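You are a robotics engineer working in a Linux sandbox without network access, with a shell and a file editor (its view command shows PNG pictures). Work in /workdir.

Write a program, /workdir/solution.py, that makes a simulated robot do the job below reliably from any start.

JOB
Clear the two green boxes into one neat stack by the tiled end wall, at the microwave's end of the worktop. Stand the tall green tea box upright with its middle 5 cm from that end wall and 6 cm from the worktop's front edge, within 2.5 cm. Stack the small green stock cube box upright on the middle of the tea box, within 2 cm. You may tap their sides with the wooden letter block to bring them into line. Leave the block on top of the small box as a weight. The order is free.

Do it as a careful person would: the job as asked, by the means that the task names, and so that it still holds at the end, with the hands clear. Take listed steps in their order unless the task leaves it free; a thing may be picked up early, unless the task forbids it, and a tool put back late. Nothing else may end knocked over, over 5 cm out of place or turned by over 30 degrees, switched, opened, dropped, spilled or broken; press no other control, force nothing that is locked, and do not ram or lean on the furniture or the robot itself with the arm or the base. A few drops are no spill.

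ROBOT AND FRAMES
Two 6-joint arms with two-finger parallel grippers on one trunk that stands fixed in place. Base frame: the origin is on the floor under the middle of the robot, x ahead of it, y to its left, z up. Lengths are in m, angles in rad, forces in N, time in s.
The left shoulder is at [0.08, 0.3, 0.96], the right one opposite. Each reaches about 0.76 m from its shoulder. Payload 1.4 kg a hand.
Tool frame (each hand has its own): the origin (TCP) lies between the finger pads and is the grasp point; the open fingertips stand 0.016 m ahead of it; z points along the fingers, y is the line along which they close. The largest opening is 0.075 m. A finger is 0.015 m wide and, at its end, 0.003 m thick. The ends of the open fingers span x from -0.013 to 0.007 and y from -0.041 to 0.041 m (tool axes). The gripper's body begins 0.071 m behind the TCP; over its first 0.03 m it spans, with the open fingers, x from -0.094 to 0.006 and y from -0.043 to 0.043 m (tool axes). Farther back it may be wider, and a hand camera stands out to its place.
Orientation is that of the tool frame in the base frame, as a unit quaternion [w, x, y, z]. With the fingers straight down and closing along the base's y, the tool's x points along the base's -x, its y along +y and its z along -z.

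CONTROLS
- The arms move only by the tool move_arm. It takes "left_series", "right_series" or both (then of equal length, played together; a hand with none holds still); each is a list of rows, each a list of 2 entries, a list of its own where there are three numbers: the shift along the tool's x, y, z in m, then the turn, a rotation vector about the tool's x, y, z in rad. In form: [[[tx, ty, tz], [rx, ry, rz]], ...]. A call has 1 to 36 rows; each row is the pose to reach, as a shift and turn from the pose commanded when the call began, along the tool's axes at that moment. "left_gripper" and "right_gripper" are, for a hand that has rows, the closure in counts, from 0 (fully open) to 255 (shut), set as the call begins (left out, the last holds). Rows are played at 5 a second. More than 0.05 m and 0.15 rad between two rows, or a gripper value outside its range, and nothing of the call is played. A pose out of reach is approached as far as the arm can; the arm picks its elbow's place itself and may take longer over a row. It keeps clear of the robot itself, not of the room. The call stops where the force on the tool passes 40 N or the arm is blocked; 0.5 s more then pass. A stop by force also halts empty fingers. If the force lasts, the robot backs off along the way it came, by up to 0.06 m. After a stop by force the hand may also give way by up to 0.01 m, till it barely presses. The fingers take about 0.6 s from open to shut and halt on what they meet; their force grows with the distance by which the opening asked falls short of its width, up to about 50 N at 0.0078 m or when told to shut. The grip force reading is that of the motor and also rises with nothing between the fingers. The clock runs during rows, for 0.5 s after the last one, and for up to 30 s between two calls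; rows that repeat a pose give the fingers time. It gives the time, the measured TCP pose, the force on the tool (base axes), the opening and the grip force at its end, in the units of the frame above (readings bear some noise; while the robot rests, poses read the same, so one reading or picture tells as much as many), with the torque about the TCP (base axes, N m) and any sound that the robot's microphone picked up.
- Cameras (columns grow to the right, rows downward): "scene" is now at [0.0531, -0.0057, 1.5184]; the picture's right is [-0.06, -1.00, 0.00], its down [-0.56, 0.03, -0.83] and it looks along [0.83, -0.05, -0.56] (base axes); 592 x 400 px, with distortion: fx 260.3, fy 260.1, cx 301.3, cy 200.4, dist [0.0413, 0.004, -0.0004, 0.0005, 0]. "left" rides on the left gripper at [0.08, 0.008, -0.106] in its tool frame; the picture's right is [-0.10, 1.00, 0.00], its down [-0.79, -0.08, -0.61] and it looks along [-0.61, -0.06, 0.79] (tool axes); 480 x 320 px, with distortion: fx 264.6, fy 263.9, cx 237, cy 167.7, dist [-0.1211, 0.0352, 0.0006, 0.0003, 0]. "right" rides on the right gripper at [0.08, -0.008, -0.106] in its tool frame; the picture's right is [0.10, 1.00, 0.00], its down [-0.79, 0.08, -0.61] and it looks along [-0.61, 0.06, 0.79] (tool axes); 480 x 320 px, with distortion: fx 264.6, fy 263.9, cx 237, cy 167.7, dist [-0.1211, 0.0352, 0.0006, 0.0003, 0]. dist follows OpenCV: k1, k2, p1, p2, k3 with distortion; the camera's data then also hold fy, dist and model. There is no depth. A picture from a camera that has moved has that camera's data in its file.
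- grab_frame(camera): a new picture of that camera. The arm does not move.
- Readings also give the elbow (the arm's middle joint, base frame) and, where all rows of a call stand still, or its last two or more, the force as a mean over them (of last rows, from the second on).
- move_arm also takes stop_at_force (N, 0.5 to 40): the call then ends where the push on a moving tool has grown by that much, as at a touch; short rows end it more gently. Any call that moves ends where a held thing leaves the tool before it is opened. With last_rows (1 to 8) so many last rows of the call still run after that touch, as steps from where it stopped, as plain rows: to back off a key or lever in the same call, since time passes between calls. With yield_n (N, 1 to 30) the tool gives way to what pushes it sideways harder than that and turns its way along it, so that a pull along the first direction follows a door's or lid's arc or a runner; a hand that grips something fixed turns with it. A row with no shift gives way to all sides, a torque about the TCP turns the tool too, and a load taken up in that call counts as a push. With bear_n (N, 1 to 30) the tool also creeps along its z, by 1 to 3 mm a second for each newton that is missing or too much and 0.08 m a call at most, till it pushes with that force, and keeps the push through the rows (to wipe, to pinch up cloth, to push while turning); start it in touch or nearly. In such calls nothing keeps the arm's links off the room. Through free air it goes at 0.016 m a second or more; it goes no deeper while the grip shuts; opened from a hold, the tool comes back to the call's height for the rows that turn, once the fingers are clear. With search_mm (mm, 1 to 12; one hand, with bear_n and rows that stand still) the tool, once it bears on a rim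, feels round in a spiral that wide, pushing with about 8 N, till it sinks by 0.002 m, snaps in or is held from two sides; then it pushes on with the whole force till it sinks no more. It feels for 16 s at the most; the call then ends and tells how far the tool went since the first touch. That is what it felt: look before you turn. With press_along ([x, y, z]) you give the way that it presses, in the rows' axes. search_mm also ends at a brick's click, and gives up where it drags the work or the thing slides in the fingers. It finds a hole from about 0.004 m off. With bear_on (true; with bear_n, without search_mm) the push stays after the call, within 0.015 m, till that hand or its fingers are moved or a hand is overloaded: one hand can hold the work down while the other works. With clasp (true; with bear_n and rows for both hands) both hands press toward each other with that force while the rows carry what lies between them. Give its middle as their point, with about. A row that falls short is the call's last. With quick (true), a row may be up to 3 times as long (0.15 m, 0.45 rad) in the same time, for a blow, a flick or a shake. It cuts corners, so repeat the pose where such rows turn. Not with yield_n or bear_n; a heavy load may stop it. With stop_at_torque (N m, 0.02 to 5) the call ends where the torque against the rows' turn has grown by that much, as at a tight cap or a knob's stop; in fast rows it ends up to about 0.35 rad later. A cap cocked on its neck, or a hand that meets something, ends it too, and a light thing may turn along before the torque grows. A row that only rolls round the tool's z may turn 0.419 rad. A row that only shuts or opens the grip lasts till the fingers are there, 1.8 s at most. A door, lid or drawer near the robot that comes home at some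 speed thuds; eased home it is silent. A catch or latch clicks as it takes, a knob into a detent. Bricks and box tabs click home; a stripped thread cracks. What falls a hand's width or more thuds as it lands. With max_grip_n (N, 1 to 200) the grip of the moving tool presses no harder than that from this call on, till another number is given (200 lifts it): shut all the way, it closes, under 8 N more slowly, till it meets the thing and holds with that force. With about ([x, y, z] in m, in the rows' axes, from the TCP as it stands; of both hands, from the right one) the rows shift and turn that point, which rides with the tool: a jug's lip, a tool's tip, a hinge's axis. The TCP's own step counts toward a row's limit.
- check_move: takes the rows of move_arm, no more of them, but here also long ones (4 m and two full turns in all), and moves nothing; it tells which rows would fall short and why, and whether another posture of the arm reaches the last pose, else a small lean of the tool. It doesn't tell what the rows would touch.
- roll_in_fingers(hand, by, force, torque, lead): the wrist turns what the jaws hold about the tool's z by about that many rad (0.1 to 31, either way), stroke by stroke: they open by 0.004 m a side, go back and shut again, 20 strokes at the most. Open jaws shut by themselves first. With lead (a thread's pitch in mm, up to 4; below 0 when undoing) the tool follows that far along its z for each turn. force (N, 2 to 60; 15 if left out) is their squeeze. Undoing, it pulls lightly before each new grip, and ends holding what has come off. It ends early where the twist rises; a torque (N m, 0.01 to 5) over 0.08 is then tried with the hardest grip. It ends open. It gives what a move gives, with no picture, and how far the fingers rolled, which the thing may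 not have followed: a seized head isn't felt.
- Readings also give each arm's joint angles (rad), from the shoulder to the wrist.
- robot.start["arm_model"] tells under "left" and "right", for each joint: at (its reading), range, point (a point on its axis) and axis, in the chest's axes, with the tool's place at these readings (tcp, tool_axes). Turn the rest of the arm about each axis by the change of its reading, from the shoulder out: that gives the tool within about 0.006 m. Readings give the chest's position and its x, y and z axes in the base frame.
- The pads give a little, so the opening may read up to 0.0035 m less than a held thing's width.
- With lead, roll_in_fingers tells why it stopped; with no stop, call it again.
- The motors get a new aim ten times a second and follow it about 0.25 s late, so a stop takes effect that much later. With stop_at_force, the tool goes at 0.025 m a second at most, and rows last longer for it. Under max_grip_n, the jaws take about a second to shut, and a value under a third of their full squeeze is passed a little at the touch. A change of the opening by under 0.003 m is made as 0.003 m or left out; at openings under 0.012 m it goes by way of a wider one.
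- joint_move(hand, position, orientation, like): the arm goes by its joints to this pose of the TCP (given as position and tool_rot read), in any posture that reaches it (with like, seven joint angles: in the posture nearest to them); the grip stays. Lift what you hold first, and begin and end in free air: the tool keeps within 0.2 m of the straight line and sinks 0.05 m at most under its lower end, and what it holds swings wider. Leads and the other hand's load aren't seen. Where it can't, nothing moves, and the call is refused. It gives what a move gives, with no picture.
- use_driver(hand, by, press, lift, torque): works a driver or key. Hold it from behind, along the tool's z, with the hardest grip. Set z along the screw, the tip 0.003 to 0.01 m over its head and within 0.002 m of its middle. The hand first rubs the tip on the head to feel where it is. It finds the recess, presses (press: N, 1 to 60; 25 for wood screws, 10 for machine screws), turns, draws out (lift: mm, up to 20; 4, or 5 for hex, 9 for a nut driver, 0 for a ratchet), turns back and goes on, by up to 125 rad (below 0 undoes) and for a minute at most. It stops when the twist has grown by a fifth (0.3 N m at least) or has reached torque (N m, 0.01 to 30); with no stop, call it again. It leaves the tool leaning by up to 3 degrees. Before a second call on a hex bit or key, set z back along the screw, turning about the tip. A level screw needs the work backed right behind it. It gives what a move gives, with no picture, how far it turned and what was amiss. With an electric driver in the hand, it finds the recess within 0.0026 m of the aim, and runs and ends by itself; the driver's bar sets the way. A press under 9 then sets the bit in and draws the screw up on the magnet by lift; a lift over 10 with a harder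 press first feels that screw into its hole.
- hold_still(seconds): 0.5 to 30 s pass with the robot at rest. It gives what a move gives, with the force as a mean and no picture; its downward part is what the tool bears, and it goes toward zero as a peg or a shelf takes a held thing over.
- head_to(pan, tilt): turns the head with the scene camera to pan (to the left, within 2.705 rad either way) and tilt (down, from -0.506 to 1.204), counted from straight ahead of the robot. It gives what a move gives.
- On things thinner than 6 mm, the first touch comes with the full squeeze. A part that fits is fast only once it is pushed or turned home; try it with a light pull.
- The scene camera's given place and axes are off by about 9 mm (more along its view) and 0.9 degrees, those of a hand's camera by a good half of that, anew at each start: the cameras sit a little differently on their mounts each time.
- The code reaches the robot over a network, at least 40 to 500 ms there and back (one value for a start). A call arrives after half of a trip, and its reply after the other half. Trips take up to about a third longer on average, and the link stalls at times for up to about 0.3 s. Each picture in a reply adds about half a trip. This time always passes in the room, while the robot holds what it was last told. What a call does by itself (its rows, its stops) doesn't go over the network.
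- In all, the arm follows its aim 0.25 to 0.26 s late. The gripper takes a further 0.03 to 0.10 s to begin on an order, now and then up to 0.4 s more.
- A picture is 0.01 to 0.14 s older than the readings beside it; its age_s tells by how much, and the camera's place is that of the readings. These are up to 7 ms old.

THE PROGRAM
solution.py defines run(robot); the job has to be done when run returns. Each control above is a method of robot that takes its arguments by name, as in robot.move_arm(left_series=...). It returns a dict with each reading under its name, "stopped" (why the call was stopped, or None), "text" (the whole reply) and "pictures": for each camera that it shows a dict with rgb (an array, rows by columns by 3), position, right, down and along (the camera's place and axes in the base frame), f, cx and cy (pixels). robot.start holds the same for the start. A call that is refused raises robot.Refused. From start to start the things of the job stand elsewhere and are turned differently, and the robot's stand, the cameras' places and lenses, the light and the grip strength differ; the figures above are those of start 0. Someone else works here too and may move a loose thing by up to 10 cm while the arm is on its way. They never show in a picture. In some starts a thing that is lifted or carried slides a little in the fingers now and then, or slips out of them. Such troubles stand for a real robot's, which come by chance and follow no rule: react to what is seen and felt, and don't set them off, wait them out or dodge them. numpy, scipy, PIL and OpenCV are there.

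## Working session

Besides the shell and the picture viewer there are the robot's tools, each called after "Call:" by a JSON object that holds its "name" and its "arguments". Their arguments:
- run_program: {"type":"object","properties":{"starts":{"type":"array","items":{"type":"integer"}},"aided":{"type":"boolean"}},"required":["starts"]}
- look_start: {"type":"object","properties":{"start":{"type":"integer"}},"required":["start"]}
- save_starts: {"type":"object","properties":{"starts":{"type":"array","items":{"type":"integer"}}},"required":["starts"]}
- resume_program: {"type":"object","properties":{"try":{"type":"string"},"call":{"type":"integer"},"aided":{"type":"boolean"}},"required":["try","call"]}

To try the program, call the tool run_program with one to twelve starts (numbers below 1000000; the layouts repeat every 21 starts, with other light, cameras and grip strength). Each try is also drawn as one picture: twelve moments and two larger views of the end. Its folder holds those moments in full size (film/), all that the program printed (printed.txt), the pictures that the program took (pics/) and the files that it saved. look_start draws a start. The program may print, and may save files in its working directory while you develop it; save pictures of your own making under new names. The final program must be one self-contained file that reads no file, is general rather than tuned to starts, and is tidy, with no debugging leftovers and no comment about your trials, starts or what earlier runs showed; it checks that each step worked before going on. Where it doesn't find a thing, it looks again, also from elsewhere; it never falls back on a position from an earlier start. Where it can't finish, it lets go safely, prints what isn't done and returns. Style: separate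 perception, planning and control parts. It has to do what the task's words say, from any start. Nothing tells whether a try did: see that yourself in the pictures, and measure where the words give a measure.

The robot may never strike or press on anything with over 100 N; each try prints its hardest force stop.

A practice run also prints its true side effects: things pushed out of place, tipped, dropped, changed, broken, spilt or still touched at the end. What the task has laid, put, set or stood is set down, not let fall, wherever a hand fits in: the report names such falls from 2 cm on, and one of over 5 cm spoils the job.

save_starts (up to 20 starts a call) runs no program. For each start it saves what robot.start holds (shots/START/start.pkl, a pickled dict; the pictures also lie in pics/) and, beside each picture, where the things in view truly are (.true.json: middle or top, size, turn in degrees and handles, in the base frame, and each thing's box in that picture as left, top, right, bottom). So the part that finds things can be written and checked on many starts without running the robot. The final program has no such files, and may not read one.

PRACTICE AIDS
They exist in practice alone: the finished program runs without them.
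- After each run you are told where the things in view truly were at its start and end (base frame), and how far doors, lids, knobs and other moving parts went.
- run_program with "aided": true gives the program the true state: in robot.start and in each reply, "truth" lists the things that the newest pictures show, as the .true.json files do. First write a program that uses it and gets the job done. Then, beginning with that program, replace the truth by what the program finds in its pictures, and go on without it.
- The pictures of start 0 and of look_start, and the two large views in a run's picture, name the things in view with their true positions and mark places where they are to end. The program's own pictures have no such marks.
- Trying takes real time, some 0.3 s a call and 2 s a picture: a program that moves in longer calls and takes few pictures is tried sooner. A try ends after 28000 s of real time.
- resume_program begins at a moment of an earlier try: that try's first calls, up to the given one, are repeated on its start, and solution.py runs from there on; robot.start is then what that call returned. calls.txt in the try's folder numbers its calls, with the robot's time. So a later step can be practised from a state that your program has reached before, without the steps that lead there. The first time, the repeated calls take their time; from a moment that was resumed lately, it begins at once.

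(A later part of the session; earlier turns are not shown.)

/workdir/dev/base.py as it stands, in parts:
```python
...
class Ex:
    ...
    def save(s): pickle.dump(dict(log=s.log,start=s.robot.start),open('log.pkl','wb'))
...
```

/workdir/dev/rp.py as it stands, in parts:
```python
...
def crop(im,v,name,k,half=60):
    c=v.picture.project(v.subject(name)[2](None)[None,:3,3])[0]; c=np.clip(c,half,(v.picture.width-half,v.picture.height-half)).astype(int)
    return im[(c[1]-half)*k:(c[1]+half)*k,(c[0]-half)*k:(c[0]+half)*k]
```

Call:
{"name": "run_program", "arguments": {"starts": [100,101,102,103,104,105,106,107,108,109,110,111]}}

```text
start 100: the program ran to its end; ended at 368 s after 298 calls; force stops 0; side effects: none; picture: runs/018_start100/film.png
truly, at the start (base frame, m): box of peppermint tea middle [0.659, 0.116, 0.975], turned 100.0 degrees; box of stock cubes middle [0.684, -0.277, 0.94], turned -180.0 degrees; letter block a middle [0.596, -0.183, 0.93], turned -27.0 degrees; washing machine power button middle [0.478, 0.314, 0.787], slid to -0.0 (shut 0.0, open 0.003); washing machine start button middle [0.478, 0.279, 0.745], slid to -0.0 (shut 0.0, open 0.003); washing machine programme dial middle [0.471, 0.521, 0.765], turned to 0.0 degrees (shut 0.0, open 240.0); stop button middle [0.732, -0.459, 0.953], slid to -0.0 (shut 0.0, open 0.002); door middle [0.748, -0.266, 1.043], turned to 0.0 degrees (shut 0.0, open 100.0); start button middle [0.732, -0.503, 0.953], slid to -0.0 (shut 0.0, open 0.002); time dial middle [0.723, -0.481, 1.048], turned to 0.0 degrees (shut 0.0, open 330.0); back door thumb-turn middle [0.45, -0.71, 0.95], turned to 90.0 degrees (shut 90.0, open 0.0); back door handle middle [0.411,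 -0.692, 1.07], turned to -0.0 degrees (shut 0.0, open 40.0); washing machine detergent drawer middle [0.544, 0.693, 0.757], slid to 0.0 (shut 0.0, open 0.16)
truly, at the end (base frame, m): box of peppermint tea middle [0.577, -0.49, 0.975], turned 165.0 degrees; worktop over the washer top [0.831, 0.154, 0.91], turned -180.0 degrees; box of stock cubes middle [0.573, -0.489, 1.07], turned 165.0 degrees; letter block a middle [0.57, -0.489, 1.12], turned -13.0 degrees; washing machine power button middle [0.478, 0.314, 0.787], slid to -0.0 (shut 0.0, open 0.003); washing machine start button middle [0.478, 0.279, 0.745], slid to -0.0 (shut 0.0, open 0.003); back door handle middle [0.411, -0.692, 1.07], turned to -0.0 degrees (shut 0.0, open 40.0); back door thumb-turn middle [0.45, -0.71, 0.95], turned to 90.0 degrees (shut 90.0, open 0.0); stop button middle [0.732, -0.459, 0.953], slid to -0.0 (shut 0.0, open 0.002); time dial middle [0.723, -0.481, 1.048], turned to 0.0 degrees (shut 0.0, open 330.0); door middle [0.748, -0.266, 1.043], turned to 0.0 degrees (shut 0.0, open 100.0)
truly, parts that move: washing machine power button slides from 0 (shut) to 3 (open) mm: -0 at the start, -0 to -0 on the way, -0 at the end; washing machine start button slides from 0 (shut) to 3 (open) mm: -0 at the start, -0 to -0 on the way, -0 at the end; washing machine programme dial turns from 0 (shut) to 240 (open) degrees: 0 at the start, 0 to 0 on the way, 0 at the end; stop button slides from 0 (shut) to 2 (open) mm: -0 at the start, -0 to -0 on the way, -0 at the end; door turns from 0 (shut) to 100 (open) degrees: 0 at the start, 0 to 0 on the way, 0 at the end; start button slides from 0 (shut) to 2 (open) mm: -0 at the start, -0 to -0 on the way, -0 at the end; time dial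 turns from 0 (shut) to 330 (open) degrees: 0 at the start, 0 to 0 on the way, 0 at the end; back door thumb-turn turns from 90 (shut) to 0 (open) degrees: 90 at the start, 90 to 90 on the way, 90 at the end
Setback: the letter block has slid in the fingers
Setback: the letter block has slid in the fingers
Done: the stack stands, with the block on top.

start 101: the program ran to its end; ended at 354 s after 243 calls; force stops 0; side effects: none; picture: runs/018_start101/film.png
truly, at the start (base frame, m): box of peppermint tea middle [0.67, 0.07, 0.975], turned -99.0 degrees; worktop over the washer top [0.831, 0.154, 0.91], turned -180.0 degrees; box of stock cubes middle [0.583, -0.31, 0.94], turned -180.0 degrees; letter block a middle [0.625, -0.214, 0.93], turned 67.0 degrees; washing machine power button middle [0.478, 0.314, 0.787], slid to -0.0 (shut 0.0, open 0.003); washing machine start button middle [0.478, 0.279, 0.745], slid to -0.0 (shut 0.0, open 0.003); washing machine programme dial middle [0.471, 0.521, 0.765], turned to 0.0 degrees (shut 0.0, open 240.0); stop button middle [0.732, -0.459, 0.953], slid to -0.0 (shut 0.0, open 0.002); door middle [0.748, -0.266, 1.043], turned to 0.0 degrees (shut 0.0, open 100.0); start button middle [0.732, -0.503, 0.953], slid to -0.0 (shut 0.0, open 0.002); time dial middle [0.723, -0.481, 1.048], turned to 0.0 degrees (shut 0.0, open 330.0); back door thumb-turn middle [0.45, -0.71, 0.95], turned to 90.0 degrees (shut 90.0, open 0.0); back door handle middle [0.411, -0.692, 1.07], turned to -0.0 degrees (shut 0.0, open 40.0)
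truly, at the end (base frame, m): box of peppermint tea middle [0.583, -0.482, 0.975], turned -15.0 degrees; worktop over the washer top [0.831, 0.154, 0.91], turned -180.0 degrees; box of stock cubes middle [0.578, -0.486, 1.07], turned 165.0 degrees; letter block a middle [0.569, -0.487, 1.12], turned 77.0 degrees; washing machine power button middle [0.478, 0.314, 0.787], slid to -0.0 (shut 0.0, open 0.003); washing machine start button middle [0.478, 0.279, 0.745], slid to -0.0 (shut 0.0, open 0.003); back door handle middle [0.411, -0.692, 1.07], turned to -0.0 degrees (shut 0.0, open 40.0); back door thumb-turn middle [0.45, -0.71, 0.95], turned to 90.0 degrees (shut 90.0, open 0.0); stop button middle [0.732, -0.459, 0.953], slid to -0.0 (shut 0.0, open 0.002)
truly, parts that move: washing machine power button slides from 0 (shut) to 3 (open) mm: -0 at the start, -0 to -0 on the way, -0 at the end; washing machine start button slides from 0 (shut) to 3 (open) mm: -0 at the start, -0 to -0 on the way, -0 at the end; washing machine programme dial turns from 0 (shut) to 240 (open) degrees: 0 at the start, 0 to 0 on the way, 0 at the end; stop button slides from 0 (shut) to 2 (open) mm: -0 at the start, -0 to -0 on the way, -0 at the end; door turns from 0 (shut) to 100 (open) degrees: 0 at the start, 0 to 0 on the way, 0 at the end; start button slides from 0 (shut) to 2 (open) mm: -0 at the start, -0 to -0 on the way, -0 at the end; time dial turns from 0 (shut) to 330 (open) degrees: 0 at the start, 0 to 0 on the way, 0 at the end; back door thumb-turn turns from 90 (shut) to 0 (open) degrees: 90 at the start, 90 to 90 on the way, 90 at the end
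Setback: the stock cube box has moved
Done: the stack stands, with the block on top.

start 102: the program ran to its end; ended at 305 s after 228 calls; force stops 0; side effects: none; picture: runs/018_start102/film.png
truly, at the start (base frame, m): box of peppermint tea middle [0.597, -0.014, 0.975], turned 8.0 degrees; worktop over the washer top [0.781, 0.154, 0.91], turned -180.0 degrees; box of stock cubes middle [0.501, -0.241, 0.94], turned -180.0 degrees; letter block a middle [0.564, -0.123, 0.93], turned 2.0 degrees; washing machine power button middle [0.428, 0.314, 0.787], slid to -0.0 (shut 0.0, open 0.003); washing machine start button middle [0.428, 0.279, 0.745], slid to -0.0 (shut 0.0, open 0.003); washing machine programme dial middle [0.421, 0.521, 0.765], turned to 0.0 degrees (shut 0.0, open 240.0); stop button middle [0.682, -0.459, 0.953], slid to -0.0 (shut 0.0, open 0.002); back door thumb-turn middle [0.4, -0.71, 0.95], turned to 90.0 degrees (shut 90.0, open 0.0); door middle [0.698, -0.266, 1.043], turned to 0.0 degrees (shut 0.0, open 100.0); start button middle [0.682, -0.503, 0.953], slid to -0.0 (shut 0.0, open 0.002); back door handle middle [0.361, -0.692, 1.07], turned to -0.0 degrees (shut 0.0, open 40.0); time dial middle [0.673, -0.481, 1.048], turned to 0.0 degrees (shut 0.0, open 330.0)
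truly, at the end (base frame, m): box of peppermint tea middle [0.537, -0.482, 0.975], turned -14.0 degrees; worktop over the washer top [0.781, 0.154, 0.91], turned -180.0 degrees; box of stock cubes middle [0.538, -0.481, 1.07], turned 168.0 degrees; letter block a middle [0.534, -0.48, 1.12], turned -10.0 degrees; washing machine power button middle [0.428, 0.314, 0.787], slid to -0.0 (shut 0.0, open 0.003); washing machine start button middle [0.428, 0.279, 0.745], slid to -0.0 (shut 0.0, open 0.003); washing machine programme dial middle [0.421, 0.521, 0.765], turned to 0.0 degrees (shut 0.0, open 240.0); back door handle middle [0.361, -0.692, 1.07], turned to -0.0 degrees (shut 0.0, open 40.0); back door thumb-turn middle [0.4, -0.71, 0.95], turned to 90.0 degrees (shut 90.0, open 0.0); stop button middle [0.682, -0.459, 0.953], slid to -0.0 (shut 0.0, open 0.002); time dial middle [0.673, -0.481, 1.048], turned to 0.0 degrees (shut 0.0, open 330.0); door middle [0.698, -0.266, 1.043], turned to 0.0 degrees (shut 0.0, open 100.0); start button middle [0.682, -0.503, 0.953], slid to -0.0 (shut 0.0, open 0.002)
truly, parts that move: washing machine power button slides from 0 (shut) to 3 (open) mm: -0 at the start, -0 to -0 on the way, -0 at the end; washing machine start button slides from 0 (shut) to 3 (open) mm: -0 at the start, -0 to -0 on the way, -0 at the end; washing machine programme dial turns from 0 (shut) to 240 (open) degrees: 0 at the start, 0 to 0 on the way, 0 at the end; stop button slides from 0 (shut) to 2 (open) mm: -0 at the start, -0 to -0 on the way, -0 at the end; back door thumb-turn turns from 90 (shut) to 0 (open) degrees: 90 at the start, 90 to 90 on the way, 90 at the end; door turns from 0 (shut) to 100 (open) degrees: 0 at the start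, 0 to 0 on the way, 0 at the end; start button slides from 0 (shut) to 2 (open) mm: -0 at the start, -0 to -0 on the way, -0 at the end; back door handle turns from 0 (shut) to 40 (open) degrees: -0 at the start, -0 to -0 on the way, -0 at the end
Setback: the stock cube box is not where it was
Done: the stack stands, with the block on top.

start 103: the program ran to its end; ended at 340 s after 269 calls; force stops 0; side effects: none; picture: runs/018_start103/film.png
truly, at the start (base frame, m): box of peppermint tea middle [0.632, 0.055, 0.975], turned -86.0 degrees; worktop over the washer top [0.831, 0.154, 0.91], turned -180.0 degrees; box of stock cubes middle [0.564, -0.35, 0.94], turned -180.0 degrees; letter block a middle [0.595, -0.081, 0.93], turned 51.0 degrees; washing machine power button middle [0.478, 0.314, 0.787], slid to -0.0 (shut 0.0, open 0.003); washing machine start button middle [0.478, 0.279, 0.745], slid to -0.0 (shut 0.0, open 0.003); washing machine programme dial middle [0.471, 0.521, 0.765], turned to 0.0 degrees (shut 0.0, open 240.0); stop button middle [0.732, -0.459, 0.953], slid to -0.0 (shut 0.0, open 0.002); door middle [0.748, -0.266, 1.043], turned to 0.0 degrees (shut 0.0, open 100.0); start button middle [0.732, -0.503, 0.953], slid to -0.0 (shut 0.0, open 0.002); time dial middle [0.723, -0.481, 1.048], turned to 0.0 degrees (shut 0.0, open 330.0); back door handle middle [0.411, -0.692, 1.07], turned to -0.0 degrees (shut 0.0, open 40.0); washing machine detergent drawer middle [0.544, 0.693, 0.757], slid to 0.0 (shut 0.0, open 0.16)
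truly, at the end (base frame, m): box of peppermint tea middle [0.585, -0.479, 0.975], turned -14.0 degrees; worktop over the washer top [0.831, 0.154, 0.91], turned -180.0 degrees; box of stock cubes middle [0.584, -0.481, 1.07], turned 166.0 degrees; letter block a middle [0.582, -0.481, 1.12], turned -12.0 degrees; washing machine power button middle [0.478, 0.314, 0.787], slid to -0.0 (shut 0.0, open 0.003); washing machine start button middle [0.478, 0.279, 0.745], slid to -0.0 (shut 0.0, open 0.003); back door handle middle [0.411, -0.692, 1.07], turned to -0.0 degrees (shut 0.0, open 40.0); back door thumb-turn middle [0.45, -0.71, 0.95], turned to 90.0 degrees (shut 90.0, open 0.0); stop button middle [0.732, -0.459, 0.953], slid to -0.0 (shut 0.0, open 0.002)
truly, parts that move: washing machine power button slides from 0 (shut) to 3 (open) mm: -0 at the start, -0 to -0 on the way, -0 at the end; washing machine start button slides from 0 (shut) to 3 (open) mm: -0 at the start, -0 to -0 on the way, -0 at the end; washing machine programme dial turns from 0 (shut) to 240 (open) degrees: 0 at the start, 0 to 0 on the way, 0 at the end; stop button slides from 0 (shut) to 2 (open) mm: -0 at the start, -0 to -0 on the way, -0 at the end; door turns from 0 (shut) to 100 (open) degrees: 0 at the start, 0 to 0 on the way, 0 at the end; start button slides from 0 (shut) to 2 (open) mm: -0 at the start, -0 to -0 on the way, -0 at the end; time dial turns from 0 (shut) to 330 (open) degrees: 0 at the start, 0 to 0 on the way, 0 at the end; back door handle turns from 0 (shut) to 40 (open) degrees: -0 at the start, -0 to -0 on the way, -0 at the end
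Setback: the stock cube box is not where it was
Setback: the tea box has moved
Done: the stack stands, with the block on top.

start 104: the program ran to its end; ended at 400 s after 274 calls; force stops 0; side effects: none; picture: runs/018_start104/film.png
truly, at the start (base frame, m): box of peppermint tea middle [0.615, 0.082, 0.975], turned -2.0 degrees; worktop over the washer top [0.831, 0.154, 0.91], turned -180.0 degrees; letter block a middle [0.579, -0.142, 0.93], turned -55.0 degrees; washing machine power button middle [0.478, 0.314, 0.787], slid to -0.0 (shut 0.0, open 0.003); washing machine start button middle [0.478, 0.279, 0.745], slid to -0.0 (shut 0.0, open 0.003); washing machine programme dial middle [0.471, 0.521, 0.765], turned to 0.0 degrees (shut 0.0, open 240.0); stop button middle [0.732, -0.459, 0.953], slid to -0.0 (shut 0.0, open 0.002); door middle [0.748, -0.266, 1.043], turned to 0.0 degrees (shut 0.0, open 100.0); start button middle [0.732, -0.503, 0.953], slid to -0.0 (shut 0.0, open 0.002); time dial middle [0.723, -0.481, 1.048], turned to 0.0 degrees (shut 0.0, open 330.0); back door handle middle [0.411, -0.692, 1.07], turned to -0.0 degrees (shut 0.0, open 40.0); washing machine detergent drawer middle [0.544, 0.693, 0.757], slid to 0.0 (shut 0.0, open 0.16)
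truly, at the end (base frame, m): box of peppermint tea middle [0.588, -0.484, 0.975], turned -15.0 degrees; worktop over the washer top [0.831, 0.154, 0.91], turned -180.0 degrees; box of stock cubes middle [0.584, -0.485, 1.07], turned 165.0 degrees; letter block a middle [0.583, -0.483, 1.12], turned -102.0 degrees; washing machine power button middle [0.478, 0.314, 0.787], slid to -0.0 (shut 0.0, open 0.003); washing machine start button middle [0.478, 0.279, 0.745], slid to -0.0 (shut 0.0, open 0.003); back door handle middle [0.411, -0.692, 1.07], turned to -0.0 degrees (shut 0.0, open 40.0); back door thumb-turn middle [0.45, -0.71, 0.95], turned to 90.0 degrees (shut 90.0, open 0.0); stop button middle [0.732, -0.459, 0.953], slid to -0.0 (shut 0.0, open 0.002); time dial middle [0.723, -0.481, 1.048], turned to 0.0 degrees (shut 0.0, open 330.0); door middle [0.748, -0.266, 1.043], turned to 0.0 degrees (shut 0.0, open 100.0)
truly, parts that move: washing machine power button slides from 0 (shut) to 3 (open) mm: -0 at the start, -0 to -0 on the way, -0 at the end; washing machine start button slides from 0 (shut) to 3 (open) mm: -0 at the start, -0 to -0 on the way, -0 at the end; washing machine programme dial turns from 0 (shut) to 240 (open) degrees: 0 at the start, 0 to 0 on the way, 0 at the end; stop button slides from 0 (shut) to 2 (open) mm: -0 at the start, -0 to -0 on the way, -0 at the end; door turns from 0 (shut) to 100 (open) degrees: 0 at the start, 0 to 0 on the way, 0 at the end; start button slides from 0 (shut) to 2 (open) mm: -0 at the start, -0 to -0 on the way, -0 at the end; time dial turns from 0 (shut) to 330 (open) degrees: 0 at the start, 0 to 0 on the way, 0 at the end; back door handle turns from 0 (shut) to 40 (open) degrees: -0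 at the start, -0 to -0 on the way, -0 at the end
Setback: the stock cube box has slid in the fingers
Setback: the letter block is not where it was
Setback: the letter block has slid in the fingers
Done: the stack stands, with the block on top.

start 105: the program ran to its end; ended at 294 s after 225 calls; force stops 0; side effects: none; picture: runs/018_start105/film.png
truly, at the start (base frame, m): box of peppermint tea middle [0.638, 0.079, 0.975], turned -100.0 degrees; worktop over the washer top [0.831, 0.154, 0.91], turned -180.0 degrees; box of stock cubes middle [0.576, -0.312, 0.94], turned -180.0 degrees; letter block a middle [0.605, -0.135, 0.93], turned -53.0 degrees; washing machine power button middle [0.478, 0.314, 0.787], slid to -0.0 (shut 0.0, open 0.003); washing machine start button middle [0.478, 0.279, 0.745], slid to -0.0 (shut 0.0, open 0.003); washing machine programme dial middle [0.471, 0.521, 0.765], turned to 0.0 degrees (shut 0.0, open 240.0); stop button middle [0.732, -0.459, 0.953], slid to -0.0 (shut 0.0, open 0.002); door middle [0.748, -0.266, 1.043], turned to 0.0 degrees (shut 0.0, open 100.0); start button middle [0.732, -0.503, 0.953], slid to -0.0 (shut 0.0, open 0.002); time dial middle [0.723, -0.481, 1.048], turned to 0.0 degrees (shut 0.0, open 330.0); back door handle middle [0.411, -0.692, 1.07], turned to -0.0 degrees (shut 0.0, open 40.0); washing machine detergent drawer middle [0.544, 0.693, 0.757], slid to 0.0 (shut 0.0, open 0.16)
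truly, at the end (base frame, m): box of peppermint tea middle [0.582, -0.484, 0.975], turned -16.0 degrees; worktop over the washer top [0.831, 0.154, 0.91], turned -180.0 degrees; box of stock cubes middle [0.578, -0.484, 1.07], turned 165.0 degrees; letter block a middle [0.571, -0.484, 1.12], turned -103.0 degrees; washing machine power button middle [0.478, 0.314, 0.787], slid to -0.0 (shut 0.0, open 0.003); washing machine start button middle [0.478, 0.279, 0.745], slid to -0.0 (shut 0.0, open 0.003); back door handle middle [0.411, -0.692, 1.07], turned to -0.0 degrees (shut 0.0, open 40.0); back door thumb-turn middle [0.45, -0.71, 0.95], turned to 90.0 degrees (shut 90.0, open 0.0); stop button middle [0.732, -0.459, 0.953], slid to -0.0 (shut 0.0, open 0.002)
truly, parts that move: washing machine power button slides from 0 (shut) to 3 (open) mm: -0 at the start, -0 to -0 on the way, -0 at the end; washing machine start button slides from 0 (shut) to 3 (open) mm: -0 at the start, -0 to -0 on the way, -0 at the end; washing machine programme dial turns from 0 (shut) to 240 (open) degrees: 0 at the start, 0 to 0 on the way, 0 at the end; stop button slides from 0 (shut) to 2 (open) mm: -0 at the start, -0 to -0 on the way, -0 at the end; door turns from 0 (shut) to 100 (open) degrees: 0 at the start, 0 to 0 on the way, 0 at the end; start button slides from 0 (shut) to 2 (open) mm: -0 at the start, -0 to -0 on the way, -0 at the end; time dial turns from 0 (shut) to 330 (open) degrees: 0 at the start, 0 to 0 on the way, 0 at the end; back door handle turns from 0 (shut) to 40 (open) degrees: -0 at the start, -0 to -0 on the way, -0 at the end
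Done: the stack stands, with the block on top.

start 106: the program ran to its end; ended at 264 s after 220 calls; force stops 0; side effects: none; picture: runs/018_start106/film.png
truly, at the start (base frame, m): box of peppermint tea middle [0.651, 0.034, 0.975], turned -175.0 degrees; worktop over the washer top [0.831, 0.154, 0.91], turned -180.0 degrees; box of stock cubes middle [0.582, -0.416, 0.94], turned -180.0 degrees; letter block a middle [0.583, -0.169, 0.93], turned 61.0 degrees; washing machine power button middle [0.478, 0.314, 0.787], slid to -0.0 (shut 0.0, open 0.003); washing machine start button middle [0.478, 0.279, 0.745], slid to -0.0 (shut 0.0, open 0.003); washing machine programme dial middle [0.471, 0.521, 0.765], turned to 0.0 degrees (shut 0.0, open 240.0); stop button middle [0.732, -0.459, 0.953], slid to -0.0 (shut 0.0, open 0.002); door middle [0.748, -0.266, 1.043], turned to 0.0 degrees (shut 0.0, open 100.0); start button middle [0.732, -0.503, 0.953], slid to -0.0 (shut 0.0, open 0.002); time dial middle [0.723, -0.481, 1.048], turned to 0.0 degrees (shut 0.0, open 330.0); back door handle middle [0.411, -0.692, 1.07], turned to -0.0 degrees (shut 0.0, open 40.0); washing machine detergent drawer middle [0.544, 0.693, 0.757], slid to 0.0 (shut 0.0, open 0.16)
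truly, at the end (base frame, m): box of peppermint tea middle [0.585, -0.478, 0.975], turned 166.0 degrees; worktop over the washer top [0.831, 0.154, 0.91], turned -180.0 degrees; box of stock cubes middle [0.584, -0.478, 1.07], turned 166.0 degrees; letter block a middle [0.583, -0.476, 1.12], turned 79.0 degrees; washing machine power button middle [0.478, 0.314, 0.787], slid to -0.0 (shut 0.0, open 0.003); washing machine start button middle [0.478, 0.279, 0.745], slid to -0.0 (shut 0.0, open 0.003); washing machine programme dial middle [0.471, 0.521, 0.765], turned to 0.0 degrees (shut 0.0, open 240.0); back door handle middle [0.411, -0.692, 1.07], turned to -0.0 degrees (shut 0.0, open 40.0); back door thumb-turn middle [0.45, -0.71, 0.95], turned to 90.0 degrees (shut 90.0, open 0.0); stop button middle [0.732, -0.459, 0.953], slid to -0.0 (shut 0.0, open 0.002); time dial middle [0.723, -0.481, 1.048], turned to 0.0 degrees (shut 0.0, open 330.0); door middle [0.748, -0.266, 1.043], turned to 0.0 degrees (shut 0.0, open 100.0)
truly, parts that move: washing machine power button slides from 0 (shut) to 3 (open) mm: -0 at the start, -0 to -0 on the way, -0 at the end; washing machine start button slides from 0 (shut) to 3 (open) mm: -0 at the start, -0 to -0 on the way, -0 at the end; washing machine programme dial turns from 0 (shut) to 240 (open) degrees: 0 at the start, 0 to 0 on the way, 0 at the end; stop button slides from 0 (shut) to 2 (open) mm: -0 at the start, -0 to -0 on the way, -0 at the end; door turns from 0 (shut) to 100 (open) degrees: 0 at the start, 0 to 0 on the way, 0 at the end; start button slides from 0 (shut) to 2 (open) mm: -0 at the start, -0 to -0 on the way, -0 at the end; time dial turns from 0 (shut) to 330 (open) degrees: 0 at the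 start, 0 to 0 on the way, 0 at the end; back door handle turns from 0 (shut) to 40 (open) degrees: -0 at the start, -0 to -0 on the way, -0 at the end
Setback: the stock cube box is not where it was
Done: the stack stands, with the block on top.

start 107: the program ran to its end; ended at 226 s after 195 calls; force stops 0; side effects: none; picture: runs/018_start107/film.png
truly, at the start (base frame, m): box of peppermint tea middle [0.583, 0.033, 0.975], turned 180.0 degrees; worktop over the washer top [0.781, 0.154, 0.91], turned -180.0 degrees; box of stock cubes middle [0.592, -0.373, 0.94], turned -180.0 degrees; letter block a middle [0.542, -0.173, 0.93], turned -117.0 degrees; washing machine power button middle [0.428, 0.314, 0.787], slid to -0.0 (shut 0.0, open 0.003); washing machine start button middle [0.428, 0.279, 0.745], slid to -0.0 (shut 0.0, open 0.003); washing machine programme dial middle [0.421, 0.521, 0.765], turned to 0.0 degrees (shut 0.0, open 240.0); door middle [0.698, -0.266, 1.043], turned to 0.0 degrees (shut 0.0, open 100.0); time dial middle [0.673, -0.481, 1.048], turned to 0.0 degrees (shut 0.0, open 330.0); back door thumb-turn middle [0.4, -0.71, 0.95], turned to 90.0 degrees (shut 90.0, open 0.0); washing machine detergent drawer middle [0.494, 0.693, 0.757], slid to 0.0 (shut 0.0, open 0.16); back door handle middle [0.361, -0.692, 1.07], turned to -0.0 degrees (shut 0.0, open 40.0)
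truly, at the end (base frame, m): box of peppermint tea middle [0.536, -0.483, 0.975], turned 165.0 degrees; worktop over the washer top [0.781, 0.154, 0.91], turned -180.0 degrees; box of stock cubes middle [0.532, -0.483, 1.07], turned 167.0 degrees; letter block a middle [0.53, -0.482, 1.12], turned -100.0 degrees; washing machine power button middle [0.428, 0.314, 0.787], slid to -0.0 (shut 0.0, open 0.003); washing machine start button middle [0.428, 0.279, 0.745], slid to -0.0 (shut 0.0, open 0.003); washing machine programme dial middle [0.421, 0.521, 0.765], turned to 0.0 degrees (shut 0.0, open 240.0); back door handle middle [0.361, -0.692, 1.07], turned to -0.0 degrees (shut 0.0, open 40.0); back door thumb-turn middle [0.4, -0.71, 0.95], turned to 90.0 degrees (shut 90.0, open 0.0); stop button middle [0.682, -0.459, 0.953], slid to -0.0 (shut 0.0, open 0.002); door middle [0.698, -0.266, 1.043], turned to 0.0 degrees (shut 0.0, open 100.0); time dial middle [0.673, -0.481, 1.048], turned to 0.0 degrees (shut 0.0, open 330.0); start button middle [0.682, -0.503, 0.953], slid to -0.0 (shut 0.0, open 0.002)
truly, parts that move: washing machine power button slides from 0 (shut) to 3 (open) mm: -0 at the start, -0 to -0 on the way, -0 at the end; washing machine start button slides from 0 (shut) to 3 (open) mm: -0 at the start, -0 to -0 on the way, -0 at the end; washing machine programme dial turns from 0 (shut) to 240 (open) degrees: 0 at the start, 0 to 0 on the way, 0 at the end; door turns from 0 (shut) to 100 (open) degrees: 0 at the start, 0 to 0 on the way, 0 at the end; time dial turns from 0 (shut) to 330 (open) degrees: 0 at the start, 0 to 0 on the way, 0 at the end; back door thumb-turn turns from 90 (shut) to 0 (open) degrees: 90 at the start, 90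 to 90 on the way, 90 at the end; washing machine detergent drawer slides from 0 (shut) to 160 (open) mm: 0 at the start, 0 to 0 on the way, 0 at the end; back door handle turns from 0 (shut) to 40 (open) degrees: -0 at the start, -0 to -0 on the way, -0 at the end
Done: the stack stands, with the block on top.

start 108: the program ran to its end; ended at 304 s after 226 calls; force stops 0; side effects: none; picture: runs/018_start108/film.png
truly, at the start (base frame, m): box of peppermint tea middle [0.608, 0.115, 0.975], turned 9.0 degrees; worktop over the washer top [0.781, 0.204, 0.91], turned -180.0 degrees; box of stock cubes middle [0.584, -0.312, 0.94], turned -180.0 degrees; letter block a middle [0.541, -0.047, 0.93], turned -81.0 degrees; washing machine power button middle [0.428, 0.364, 0.787], slid to -0.0 (shut 0.0, open 0.003); washing machine start button middle [0.428, 0.329, 0.745], slid to -0.0 (shut 0.0, open 0.003); washing machine programme dial middle [0.421, 0.571, 0.765], turned to 0.0 degrees (shut 0.0, open 240.0); time dial middle [0.673, -0.431, 1.048], turned to 0.0 degrees (shut 0.0, open 330.0); door middle [0.698, -0.216, 1.043], turned to 0.0 degrees (shut 0.0, open 100.0); back door handle middle [0.361, -0.642, 1.07], turned to -0.0 degrees (shut 0.0, open 40.0)
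truly, at the end (base frame, m): box of peppermint tea middle [0.535, -0.43, 0.975], turned -15.0 degrees; worktop over the washer top [0.781, 0.204, 0.91], turned -180.0 degrees; box of stock cubes middle [0.533, -0.428, 1.07], turned 166.0 degrees; letter block a middle [0.531, -0.425, 1.12], turned -102.0 degrees; washing machine power button middle [0.428, 0.364, 0.787], slid to -0.0 (shut 0.0, open 0.003); washing machine start button middle [0.428, 0.329, 0.745], slid to -0.0 (shut 0.0, open 0.003); washing machine programme dial middle [0.421, 0.571, 0.765], turned to 0.0 degrees (shut 0.0, open 240.0); back door handle middle [0.361, -0.642, 1.07], turned to -0.0 degrees (shut 0.0, open 40.0); back door thumb-turn middle [0.4, -0.66, 0.95], turned to 90.0 degrees (shut 90.0, open 0.0); stop button middle [0.682, -0.409, 0.953], slid to -0.0 (shut 0.0, open 0.002); time dial middle [0.673, -0.431, 1.048], turned to 0.0 degrees (shut 0.0, open 330.0); start button middle [0.682, -0.453, 0.953], slid to -0.0 (shut 0.0, open 0.002); door middle [0.698, -0.216, 1.043], turned to 0.0 degrees (shut 0.0, open 100.0)
truly, parts that move: washing machine power button slides from 0 (shut) to 3 (open) mm: -0 at the start, -0 to -0 on the way, -0 at the end; washing machine start button slides from 0 (shut) to 3 (open) mm: -0 at the start, -0 to -0 on the way, -0 at the end; washing machine programme dial turns from 0 (shut) to 240 (open) degrees: 0 at the start, 0 to 0 on the way, 0 at the end; time dial turns from 0 (shut) to 330 (open) degrees: 0 at the start, 0 to 0 on the way, 0 at the end; door turns from 0 (shut) to 100 (open) degrees: 0 at the start, 0 to 0 on the way, 0 at the end; back door handle turns from 0 (shut) to 40 (open) degrees: -0 at the start, -0 to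 -0 on the way, -0 at the end; back door thumb-turn turns from 90 (shut) to 0 (open) degrees: 90 at the start, 90 to 90 on the way, 90 at the end; stop button slides from 0 (shut) to 2 (open) mm: -0 at the start, -0 to -0 on the way, -0 at the end
Setback: the stock cube box is not where it was
Setback: the letter block has slid in the fingers
Done: the stack stands, with the block on top.

start 109: the program ran to its end; ended at 307 s after 238 calls; force stops 0; side effects: none; picture: runs/018_start109/film.png
truly, at the start (base frame, m): box of peppermint tea middle [0.633, 0.151, 0.975], turned 175.0 degrees; worktop over the washer top [0.831, 0.154, 0.91], turned -180.0 degrees; box of stock cubes middle [0.582, -0.391, 0.94], turned -180.0 degrees; letter block a middle [0.603, -0.084, 0.93], turned 163.0 degrees; washing machine power button middle [0.478, 0.314, 0.787], slid to -0.0 (shut 0.0, open 0.003); washing machine start button middle [0.478, 0.279, 0.745], slid to -0.0 (shut 0.0, open 0.003); washing machine programme dial middle [0.471, 0.521, 0.765], turned to 0.0 degrees (shut 0.0, open 240.0); stop button middle [0.732, -0.459, 0.953], slid to -0.0 (shut 0.0, open 0.002); door middle [0.748, -0.266, 1.043], turned to 0.0 degrees (shut 0.0, open 100.0); start button middle [0.732, -0.503, 0.953], slid to -0.0 (shut 0.0, open 0.002); time dial middle [0.723, -0.481, 1.048], turned to 0.0 degrees (shut 0.0, open 330.0); back door thumb-turn middle [0.45, -0.71, 0.95], turned to 90.0 degrees (shut 90.0, open 0.0); washing machine detergent drawer middle [0.544, 0.693, 0.757], slid to 0.0 (shut 0.0, open 0.16); back door handle middle [0.411, -0.692, 1.07], turned to -0.0 degrees (shut 0.0, open 40.0)
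truly, at the end (base frame, m): box of peppermint tea middle [0.584, -0.485, 0.975], turned 165.0 degrees; worktop over the washer top [0.831, 0.154, 0.91], turned -180.0 degrees; box of stock cubes middle [0.584, -0.485, 1.07], turned 165.0 degrees; letter block a middle [0.583, -0.487, 1.12], turned 166.0 degrees; washing machine power button middle [0.478, 0.314, 0.787], slid to -0.0 (shut 0.0, open 0.003); washing machine start button middle [0.478, 0.279, 0.745], slid to -0.0 (shut 0.0, open 0.003); back door handle middle [0.411, -0.692, 1.07], turned to -0.0 degrees (shut 0.0, open 40.0); back door thumb-turn middle [0.45, -0.71, 0.95], turned to 90.0 degrees (shut 90.0, open 0.0); stop button middle [0.732, -0.459, 0.953], slid to -0.0 (shut 0.0, open 0.002); time dial middle [0.723, -0.481, 1.048], turned to 0.0 degrees (shut 0.0, open 330.0); door middle [0.748, -0.266, 1.043], turned to 0.0 degrees (shut 0.0, open 100.0)
truly, parts that move: washing machine power button slides from 0 (shut) to 3 (open) mm: -0 at the start, -0 to -0 on the way, -0 at the end; washing machine start button slides from 0 (shut) to 3 (open) mm: -0 at the start, -0 to -0 on the way, -0 at the end; washing machine programme dial turns from 0 (shut) to 240 (open) degrees: 0 at the start, 0 to 0 on the way, 0 at the end; stop button slides from 0 (shut) to 2 (open) mm: -0 at the start, -0 to -0 on the way, -0 at the end; door turns from 0 (shut) to 100 (open) degrees: 0 at the start, 0 to 0 on the way, 0 at the end; start button slides from 0 (shut) to 2 (open) mm: -0 at the start, -0 to -0 on the way, -0 at the end; time dial turns from 0 (shut) to 330 (open) degrees: 0 at the start, 0 to 0 on the way, 0 at the end; back door thumb-turn turns from 90 (shut) to 0 (open) degrees: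 90 at the start, 90 to 90 on the way, 90 at the end
Setback: the stock cube box is not where it was
Done: the stack stands, with the block on top.

start 110: the program ran to its end; ended at 394 s after 296 calls; force stops 0; side effects: none; picture: runs/018_start110/film.png
truly, at the start (base frame, m): box of peppermint tea middle [0.658, 0.073, 0.975], turned 98.0 degrees; worktop over the washer top [0.831, 0.154, 0.91], turned -180.0 degrees; box of stock cubes middle [0.567, -0.33, 0.94], turned -180.0 degrees; letter block a middle [0.626, -0.095, 0.93], turned -164.0 degrees; washing machine power button middle [0.478, 0.314, 0.787], slid to -0.0 (shut 0.0, open 0.003); washing machine start button middle [0.478, 0.279, 0.745], slid to -0.0 (shut 0.0, open 0.003); washing machine programme dial middle [0.471, 0.521, 0.765], turned to 0.0 degrees (shut 0.0, open 240.0); stop button middle [0.732, -0.459, 0.953], slid to -0.0 (shut 0.0, open 0.002); door middle [0.748, -0.266, 1.043], turned to 0.0 degrees (shut 0.0, open 100.0); start button middle [0.732, -0.503, 0.953], slid to -0.0 (shut 0.0, open 0.002); time dial middle [0.723, -0.481, 1.048], turned to 0.0 degrees (shut 0.0, open 330.0); back door thumb-turn middle [0.45, -0.71, 0.95], turned to 90.0 degrees (shut 90.0, open 0.0); back door handle middle [0.411, -0.692, 1.07], turned to -0.0 degrees (shut 0.0, open 40.0)
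truly, at the end (base frame, m): box of peppermint tea middle [0.585, -0.481, 0.975], turned 164.0 degrees; worktop over the washer top [0.831, 0.154, 0.91], turned -180.0 degrees; box of stock cubes middle [0.585, -0.481, 1.07], turned 164.0 degrees; letter block a middle [0.582, -0.48, 1.12], turned 167.0 degrees; washing machine power button middle [0.478, 0.314, 0.787], slid to -0.0 (shut 0.0, open 0.003); washing machine start button middle [0.478, 0.279, 0.745], slid to -0.0 (shut 0.0, open 0.003); back door handle middle [0.411, -0.692, 1.07], turned to -0.0 degrees (shut 0.0, open 40.0); back door thumb-turn middle [0.45, -0.71, 0.95], turned to 90.0 degrees (shut 90.0, open 0.0); stop button middle [0.732, -0.459, 0.953], slid to -0.0 (shut 0.0, open 0.002); time dial middle [0.723, -0.481, 1.048], turned to 0.0 degrees (shut 0.0, open 330.0); door middle [0.748, -0.266, 1.043], turned to 0.0 degrees (shut 0.0, open 100.0)
truly, parts that move: washing machine power button slides from 0 (shut) to 3 (open) mm: -0 at the start, -0 to -0 on the way, -0 at the end; washing machine start button slides from 0 (shut) to 3 (open) mm: -0 at the start, -0 to -0 on the way, -0 at the end; washing machine programme dial turns from 0 (shut) to 240 (open) degrees: 0 at the start, 0 to 0 on the way, 0 at the end; stop button slides from 0 (shut) to 2 (open) mm: -0 at the start, -0 to -0 on the way, -0 at the end; door turns from 0 (shut) to 100 (open) degrees: 0 at the start, 0 to 0 on the way, 0 at the end; start button slides from 0 (shut) to 2 (open) mm: -0 at the start, -0 to -0 on the way, -0 at the end; time dial turns from 0 (shut) to 330 (open) degrees: 0 at the start, 0 to 0 on the way, 0 at the end; back door thumb-turn turns from 90 (shut) to 0 (open) degrees: 90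 at the start, 90 to 90 on the way, 90 at the end
Setback: stopped in row 7 (right hand): the held thing left the tool; the commanded pose is now the measured one
Setback: stopped in row 7 (right hand): the held thing left the tool; the commanded pose is now the measured one
Done: the stack stands, with the block on top.

start 111: the program ran to its end; ended at 327 s after 210 calls; force stops 0; side effects: none; picture: runs/018_start111/film.png
truly, at the start (base frame, m): box of peppermint tea middle [0.61, 0.056, 0.975], turned -85.0 degrees; worktop over the washer top [0.781, 0.204, 0.91], turned -180.0 degrees; box of stock cubes middle [0.522, -0.228, 0.94], turned -180.0 degrees; letter block a middle [0.583, -0.087, 0.93], turned -50.0 degrees; washing machine power button middle [0.428, 0.364, 0.787], slid to -0.0 (shut 0.0, open 0.003); washing machine start button middle [0.428, 0.329, 0.745], slid to -0.0 (shut 0.0, open 0.003); washing machine programme dial middle [0.421, 0.571, 0.765], turned to 0.0 degrees (shut 0.0, open 240.0); back door handle middle [0.361, -0.642, 1.07], turned to -0.0 degrees (shut 0.0, open 40.0); stop button middle [0.682, -0.409, 0.953], slid to -0.0 (shut 0.0, open 0.002); start button middle [0.682, -0.453, 0.953], slid to -0.0 (shut 0.0, open 0.002); time dial middle [0.673, -0.431, 1.048], turned to 0.0 degrees (shut 0.0, open 330.0); door middle [0.698, -0.216, 1.043], turned to 0.0 degrees (shut 0.0, open 100.0)
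truly, at the end (base frame, m): box of peppermint tea middle [0.537, -0.434, 0.975], turned -13.0 degrees; worktop over the washer top [0.781, 0.204, 0.91], turned -180.0 degrees; box of stock cubes middle [0.538, -0.434, 1.07], turned 166.0 degrees; letter block a middle [0.536, -0.436, 1.12], turned -103.0 degrees; washing machine power button middle [0.428, 0.364, 0.787], slid to -0.0 (shut 0.0, open 0.003); washing machine start button middle [0.428, 0.329, 0.745], slid to -0.0 (shut 0.0, open 0.003); back door handle middle [0.361, -0.642, 1.07], turned to -0.0 degrees (shut 0.0, open 40.0); back door thumb-turn middle [0.4, -0.66, 0.95], turned to 90.0 degrees (shut 90.0, open 0.0); stop button middle [0.682, -0.409, 0.953], slid to -0.0 (shut 0.0, open 0.002); time dial middle [0.673, -0.431, 1.048], turned to 0.0 degrees (shut 0.0, open 330.0); start button middle [0.682, -0.453, 0.953], slid to -0.0 (shut 0.0, open 0.002); door middle [0.698, -0.216, 1.043], turned to 0.0 degrees (shut 0.0, open 100.0)
truly, parts that move: washing machine power button slides from 0 (shut) to 3 (open) mm: -0 at the start, -0 to -0 on the way, -0 at the end; washing machine start button slides from 0 (shut) to 3 (open) mm: -0 at the start, -0 to -0 on the way, -0 at the end; washing machine programme dial turns from 0 (shut) to 240 (open) degrees: 0 at the start, 0 to 0 on the way, 0 at the end; back door handle turns from 0 (shut) to 40 (open) degrees: -0 at the start, -0 to -0 on the way, -0 at the end; stop button slides from 0 (shut) to 2 (open) mm: -0 at the start, -0 to -0 on the way, -0 at the end; start button slides from 0 (shut) to 2 (open) mm: -0 at the start, -0 to -0 on the way, -0 at the end; time dial turns from 0 (shut) to 330 (open) degrees: 0 at the start,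 0 to 0 on the way, 0 at the end; door turns from 0 (shut) to 100 (open) degrees: 0 at the start, 0 to 0 on the way, 0 at the end
Setback: the stock cube box has slid in the fingers
Setback: the letter block has slid in the fingers
Done: the stack stands, with the block on top.
```

View /workdir/runs/018_start110/film.png

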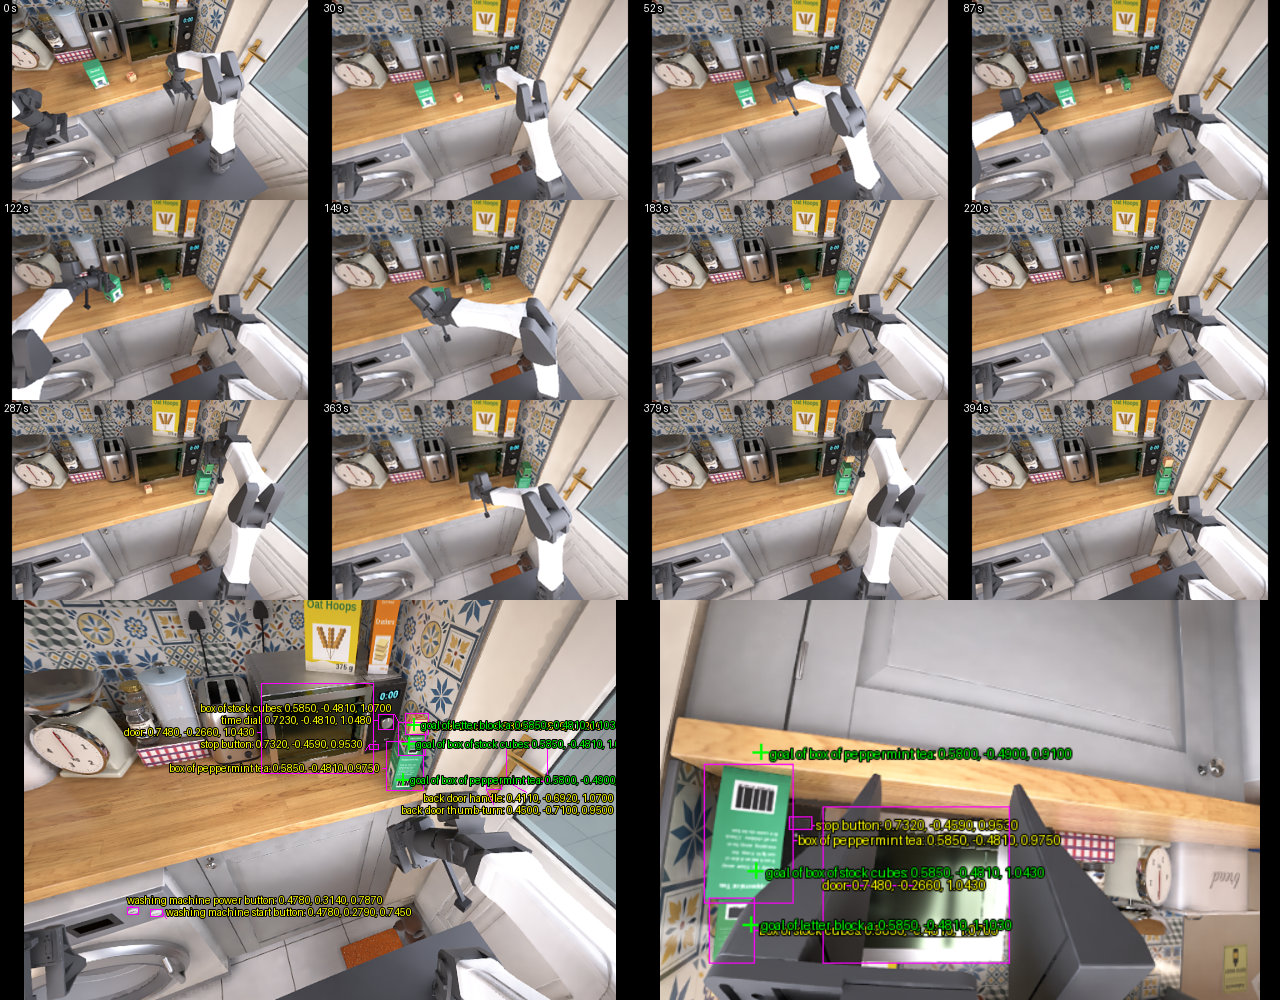

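```bash
cd /workdir; ls runs/018_start110 runs/018_start110/film; cat runs/018_start110/printed.txt; grep -n -B2 -A2 "left the tool" runs/018_start110/calls.txt | cut -c1-260; sed -n 1,6p runs/018_start110/calls.txt | cut -c1-260
```

```text
runs/018_start110:
calls.txt
film
film.png
pics
printed.txt
solution.py

runs/018_start110/film:
00_0s.png
01_30s.png
02_52s.png
03_87s.png
04_122s.png
05_149s.png
06_183s.png
07_220s.png
08_287s.png
09_363s.png
10_379s.png
11_394s.png
Setback: stopped in row 7 (right hand): the held thing left the tool; the commanded pose is now the measured one
Setback: stopped in row 7 (right hand): the held thing left the tool; the commanded pose is now the measured one
Done: the stack stands, with the block on top.
1 2.5 s move_arm
2 5.0 s move_arm
3 6.3 s head_to
4 6.4 s grab_frame
5 9.7 s move_arm
6 11.6 s move_arm
```

```bash
cd /workdir/runs/018_start110; ls pics | grep -v json | tr '\n' ' '; python - <<'EOF'
import glob,json
from PIL import Image, ImageDraw
import numpy as np
fs=sorted(glob.glob('pics/*scene.png'))
print(len(fs))
ims=[]
for f in fs[1:]:
    im=Image.open(f).convert('RGB').crop((190,60,450,230)); ImageDraw.Draw(im).text((2,2),f[5:8],fill=(255,0,255)); ims.append(np.array(im))
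while len(ims)%5: ims.append(ims[0]*0)
Image.fromarray(np.vstack([np.hstack(ims[i:i+5]) for i in range(0,len(ims),5)])).save('/tmp/s.png')
EOF
```

```text
000_left.png 000_right.png 000_scene.png 005_scene.png 009_right.png 011_right.png 013_right.png 016_right.png 019_right.png 023_right.png 025_right.png 033_right.png 035_scene.png 038_right.png 041_right.png 043_right.png 045_right.png 048_right.png 051_right.png 056_right.png 058_right.png 066_right.png 068_scene.png 072_left.png 074_left.png 076_left.png 079_left.png 082_left.png 089_scene.png 092_left.png 095_left.png 097_left.png 099_left.png 103_left.png 109_left.png 113_left.png 120_left.png 122_scene.png 125_right.png 128_right.png 130_right.png 132_right.png 135_right.png 140_right.png 143_right.png 144_scene.png 146_right.png 147_scene.png 154_right.png 156_scene.png 159_right.png 161_right.png 163_right.png 165_right.png 168_right.png 170_right.png 174_right.png 178_right.png 186_scene.png 189_right.png 191_right.png 193_right.png 195_right.png 198_right.png 202_right.png 204_right.png 211_scene.png 214_right.png 216_right.png 218_right.png 221_right.png 223_right.png 226_right.png 230_right.png 232_right.png 234_right.png 240_right.png 241_scene.png 247_right.png 248_scene.png 255_right.png 257_scene.png 260_right.png 262_right.png 264_right.png 266_right.png 268_right.png 270_right.png 274_right.png 277_right.png 279_right.png 287_right.png 289_scene.png 292_right.png 294_right.png 296_right.png 298_right.png 300_right.png 305_right.png 307_right.png 309_right.png 311_right.png 312_scene.png 318_right.png 319_scene.png 321_right.png 322_scene.png 328_right.png 330_scene.png 19
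```

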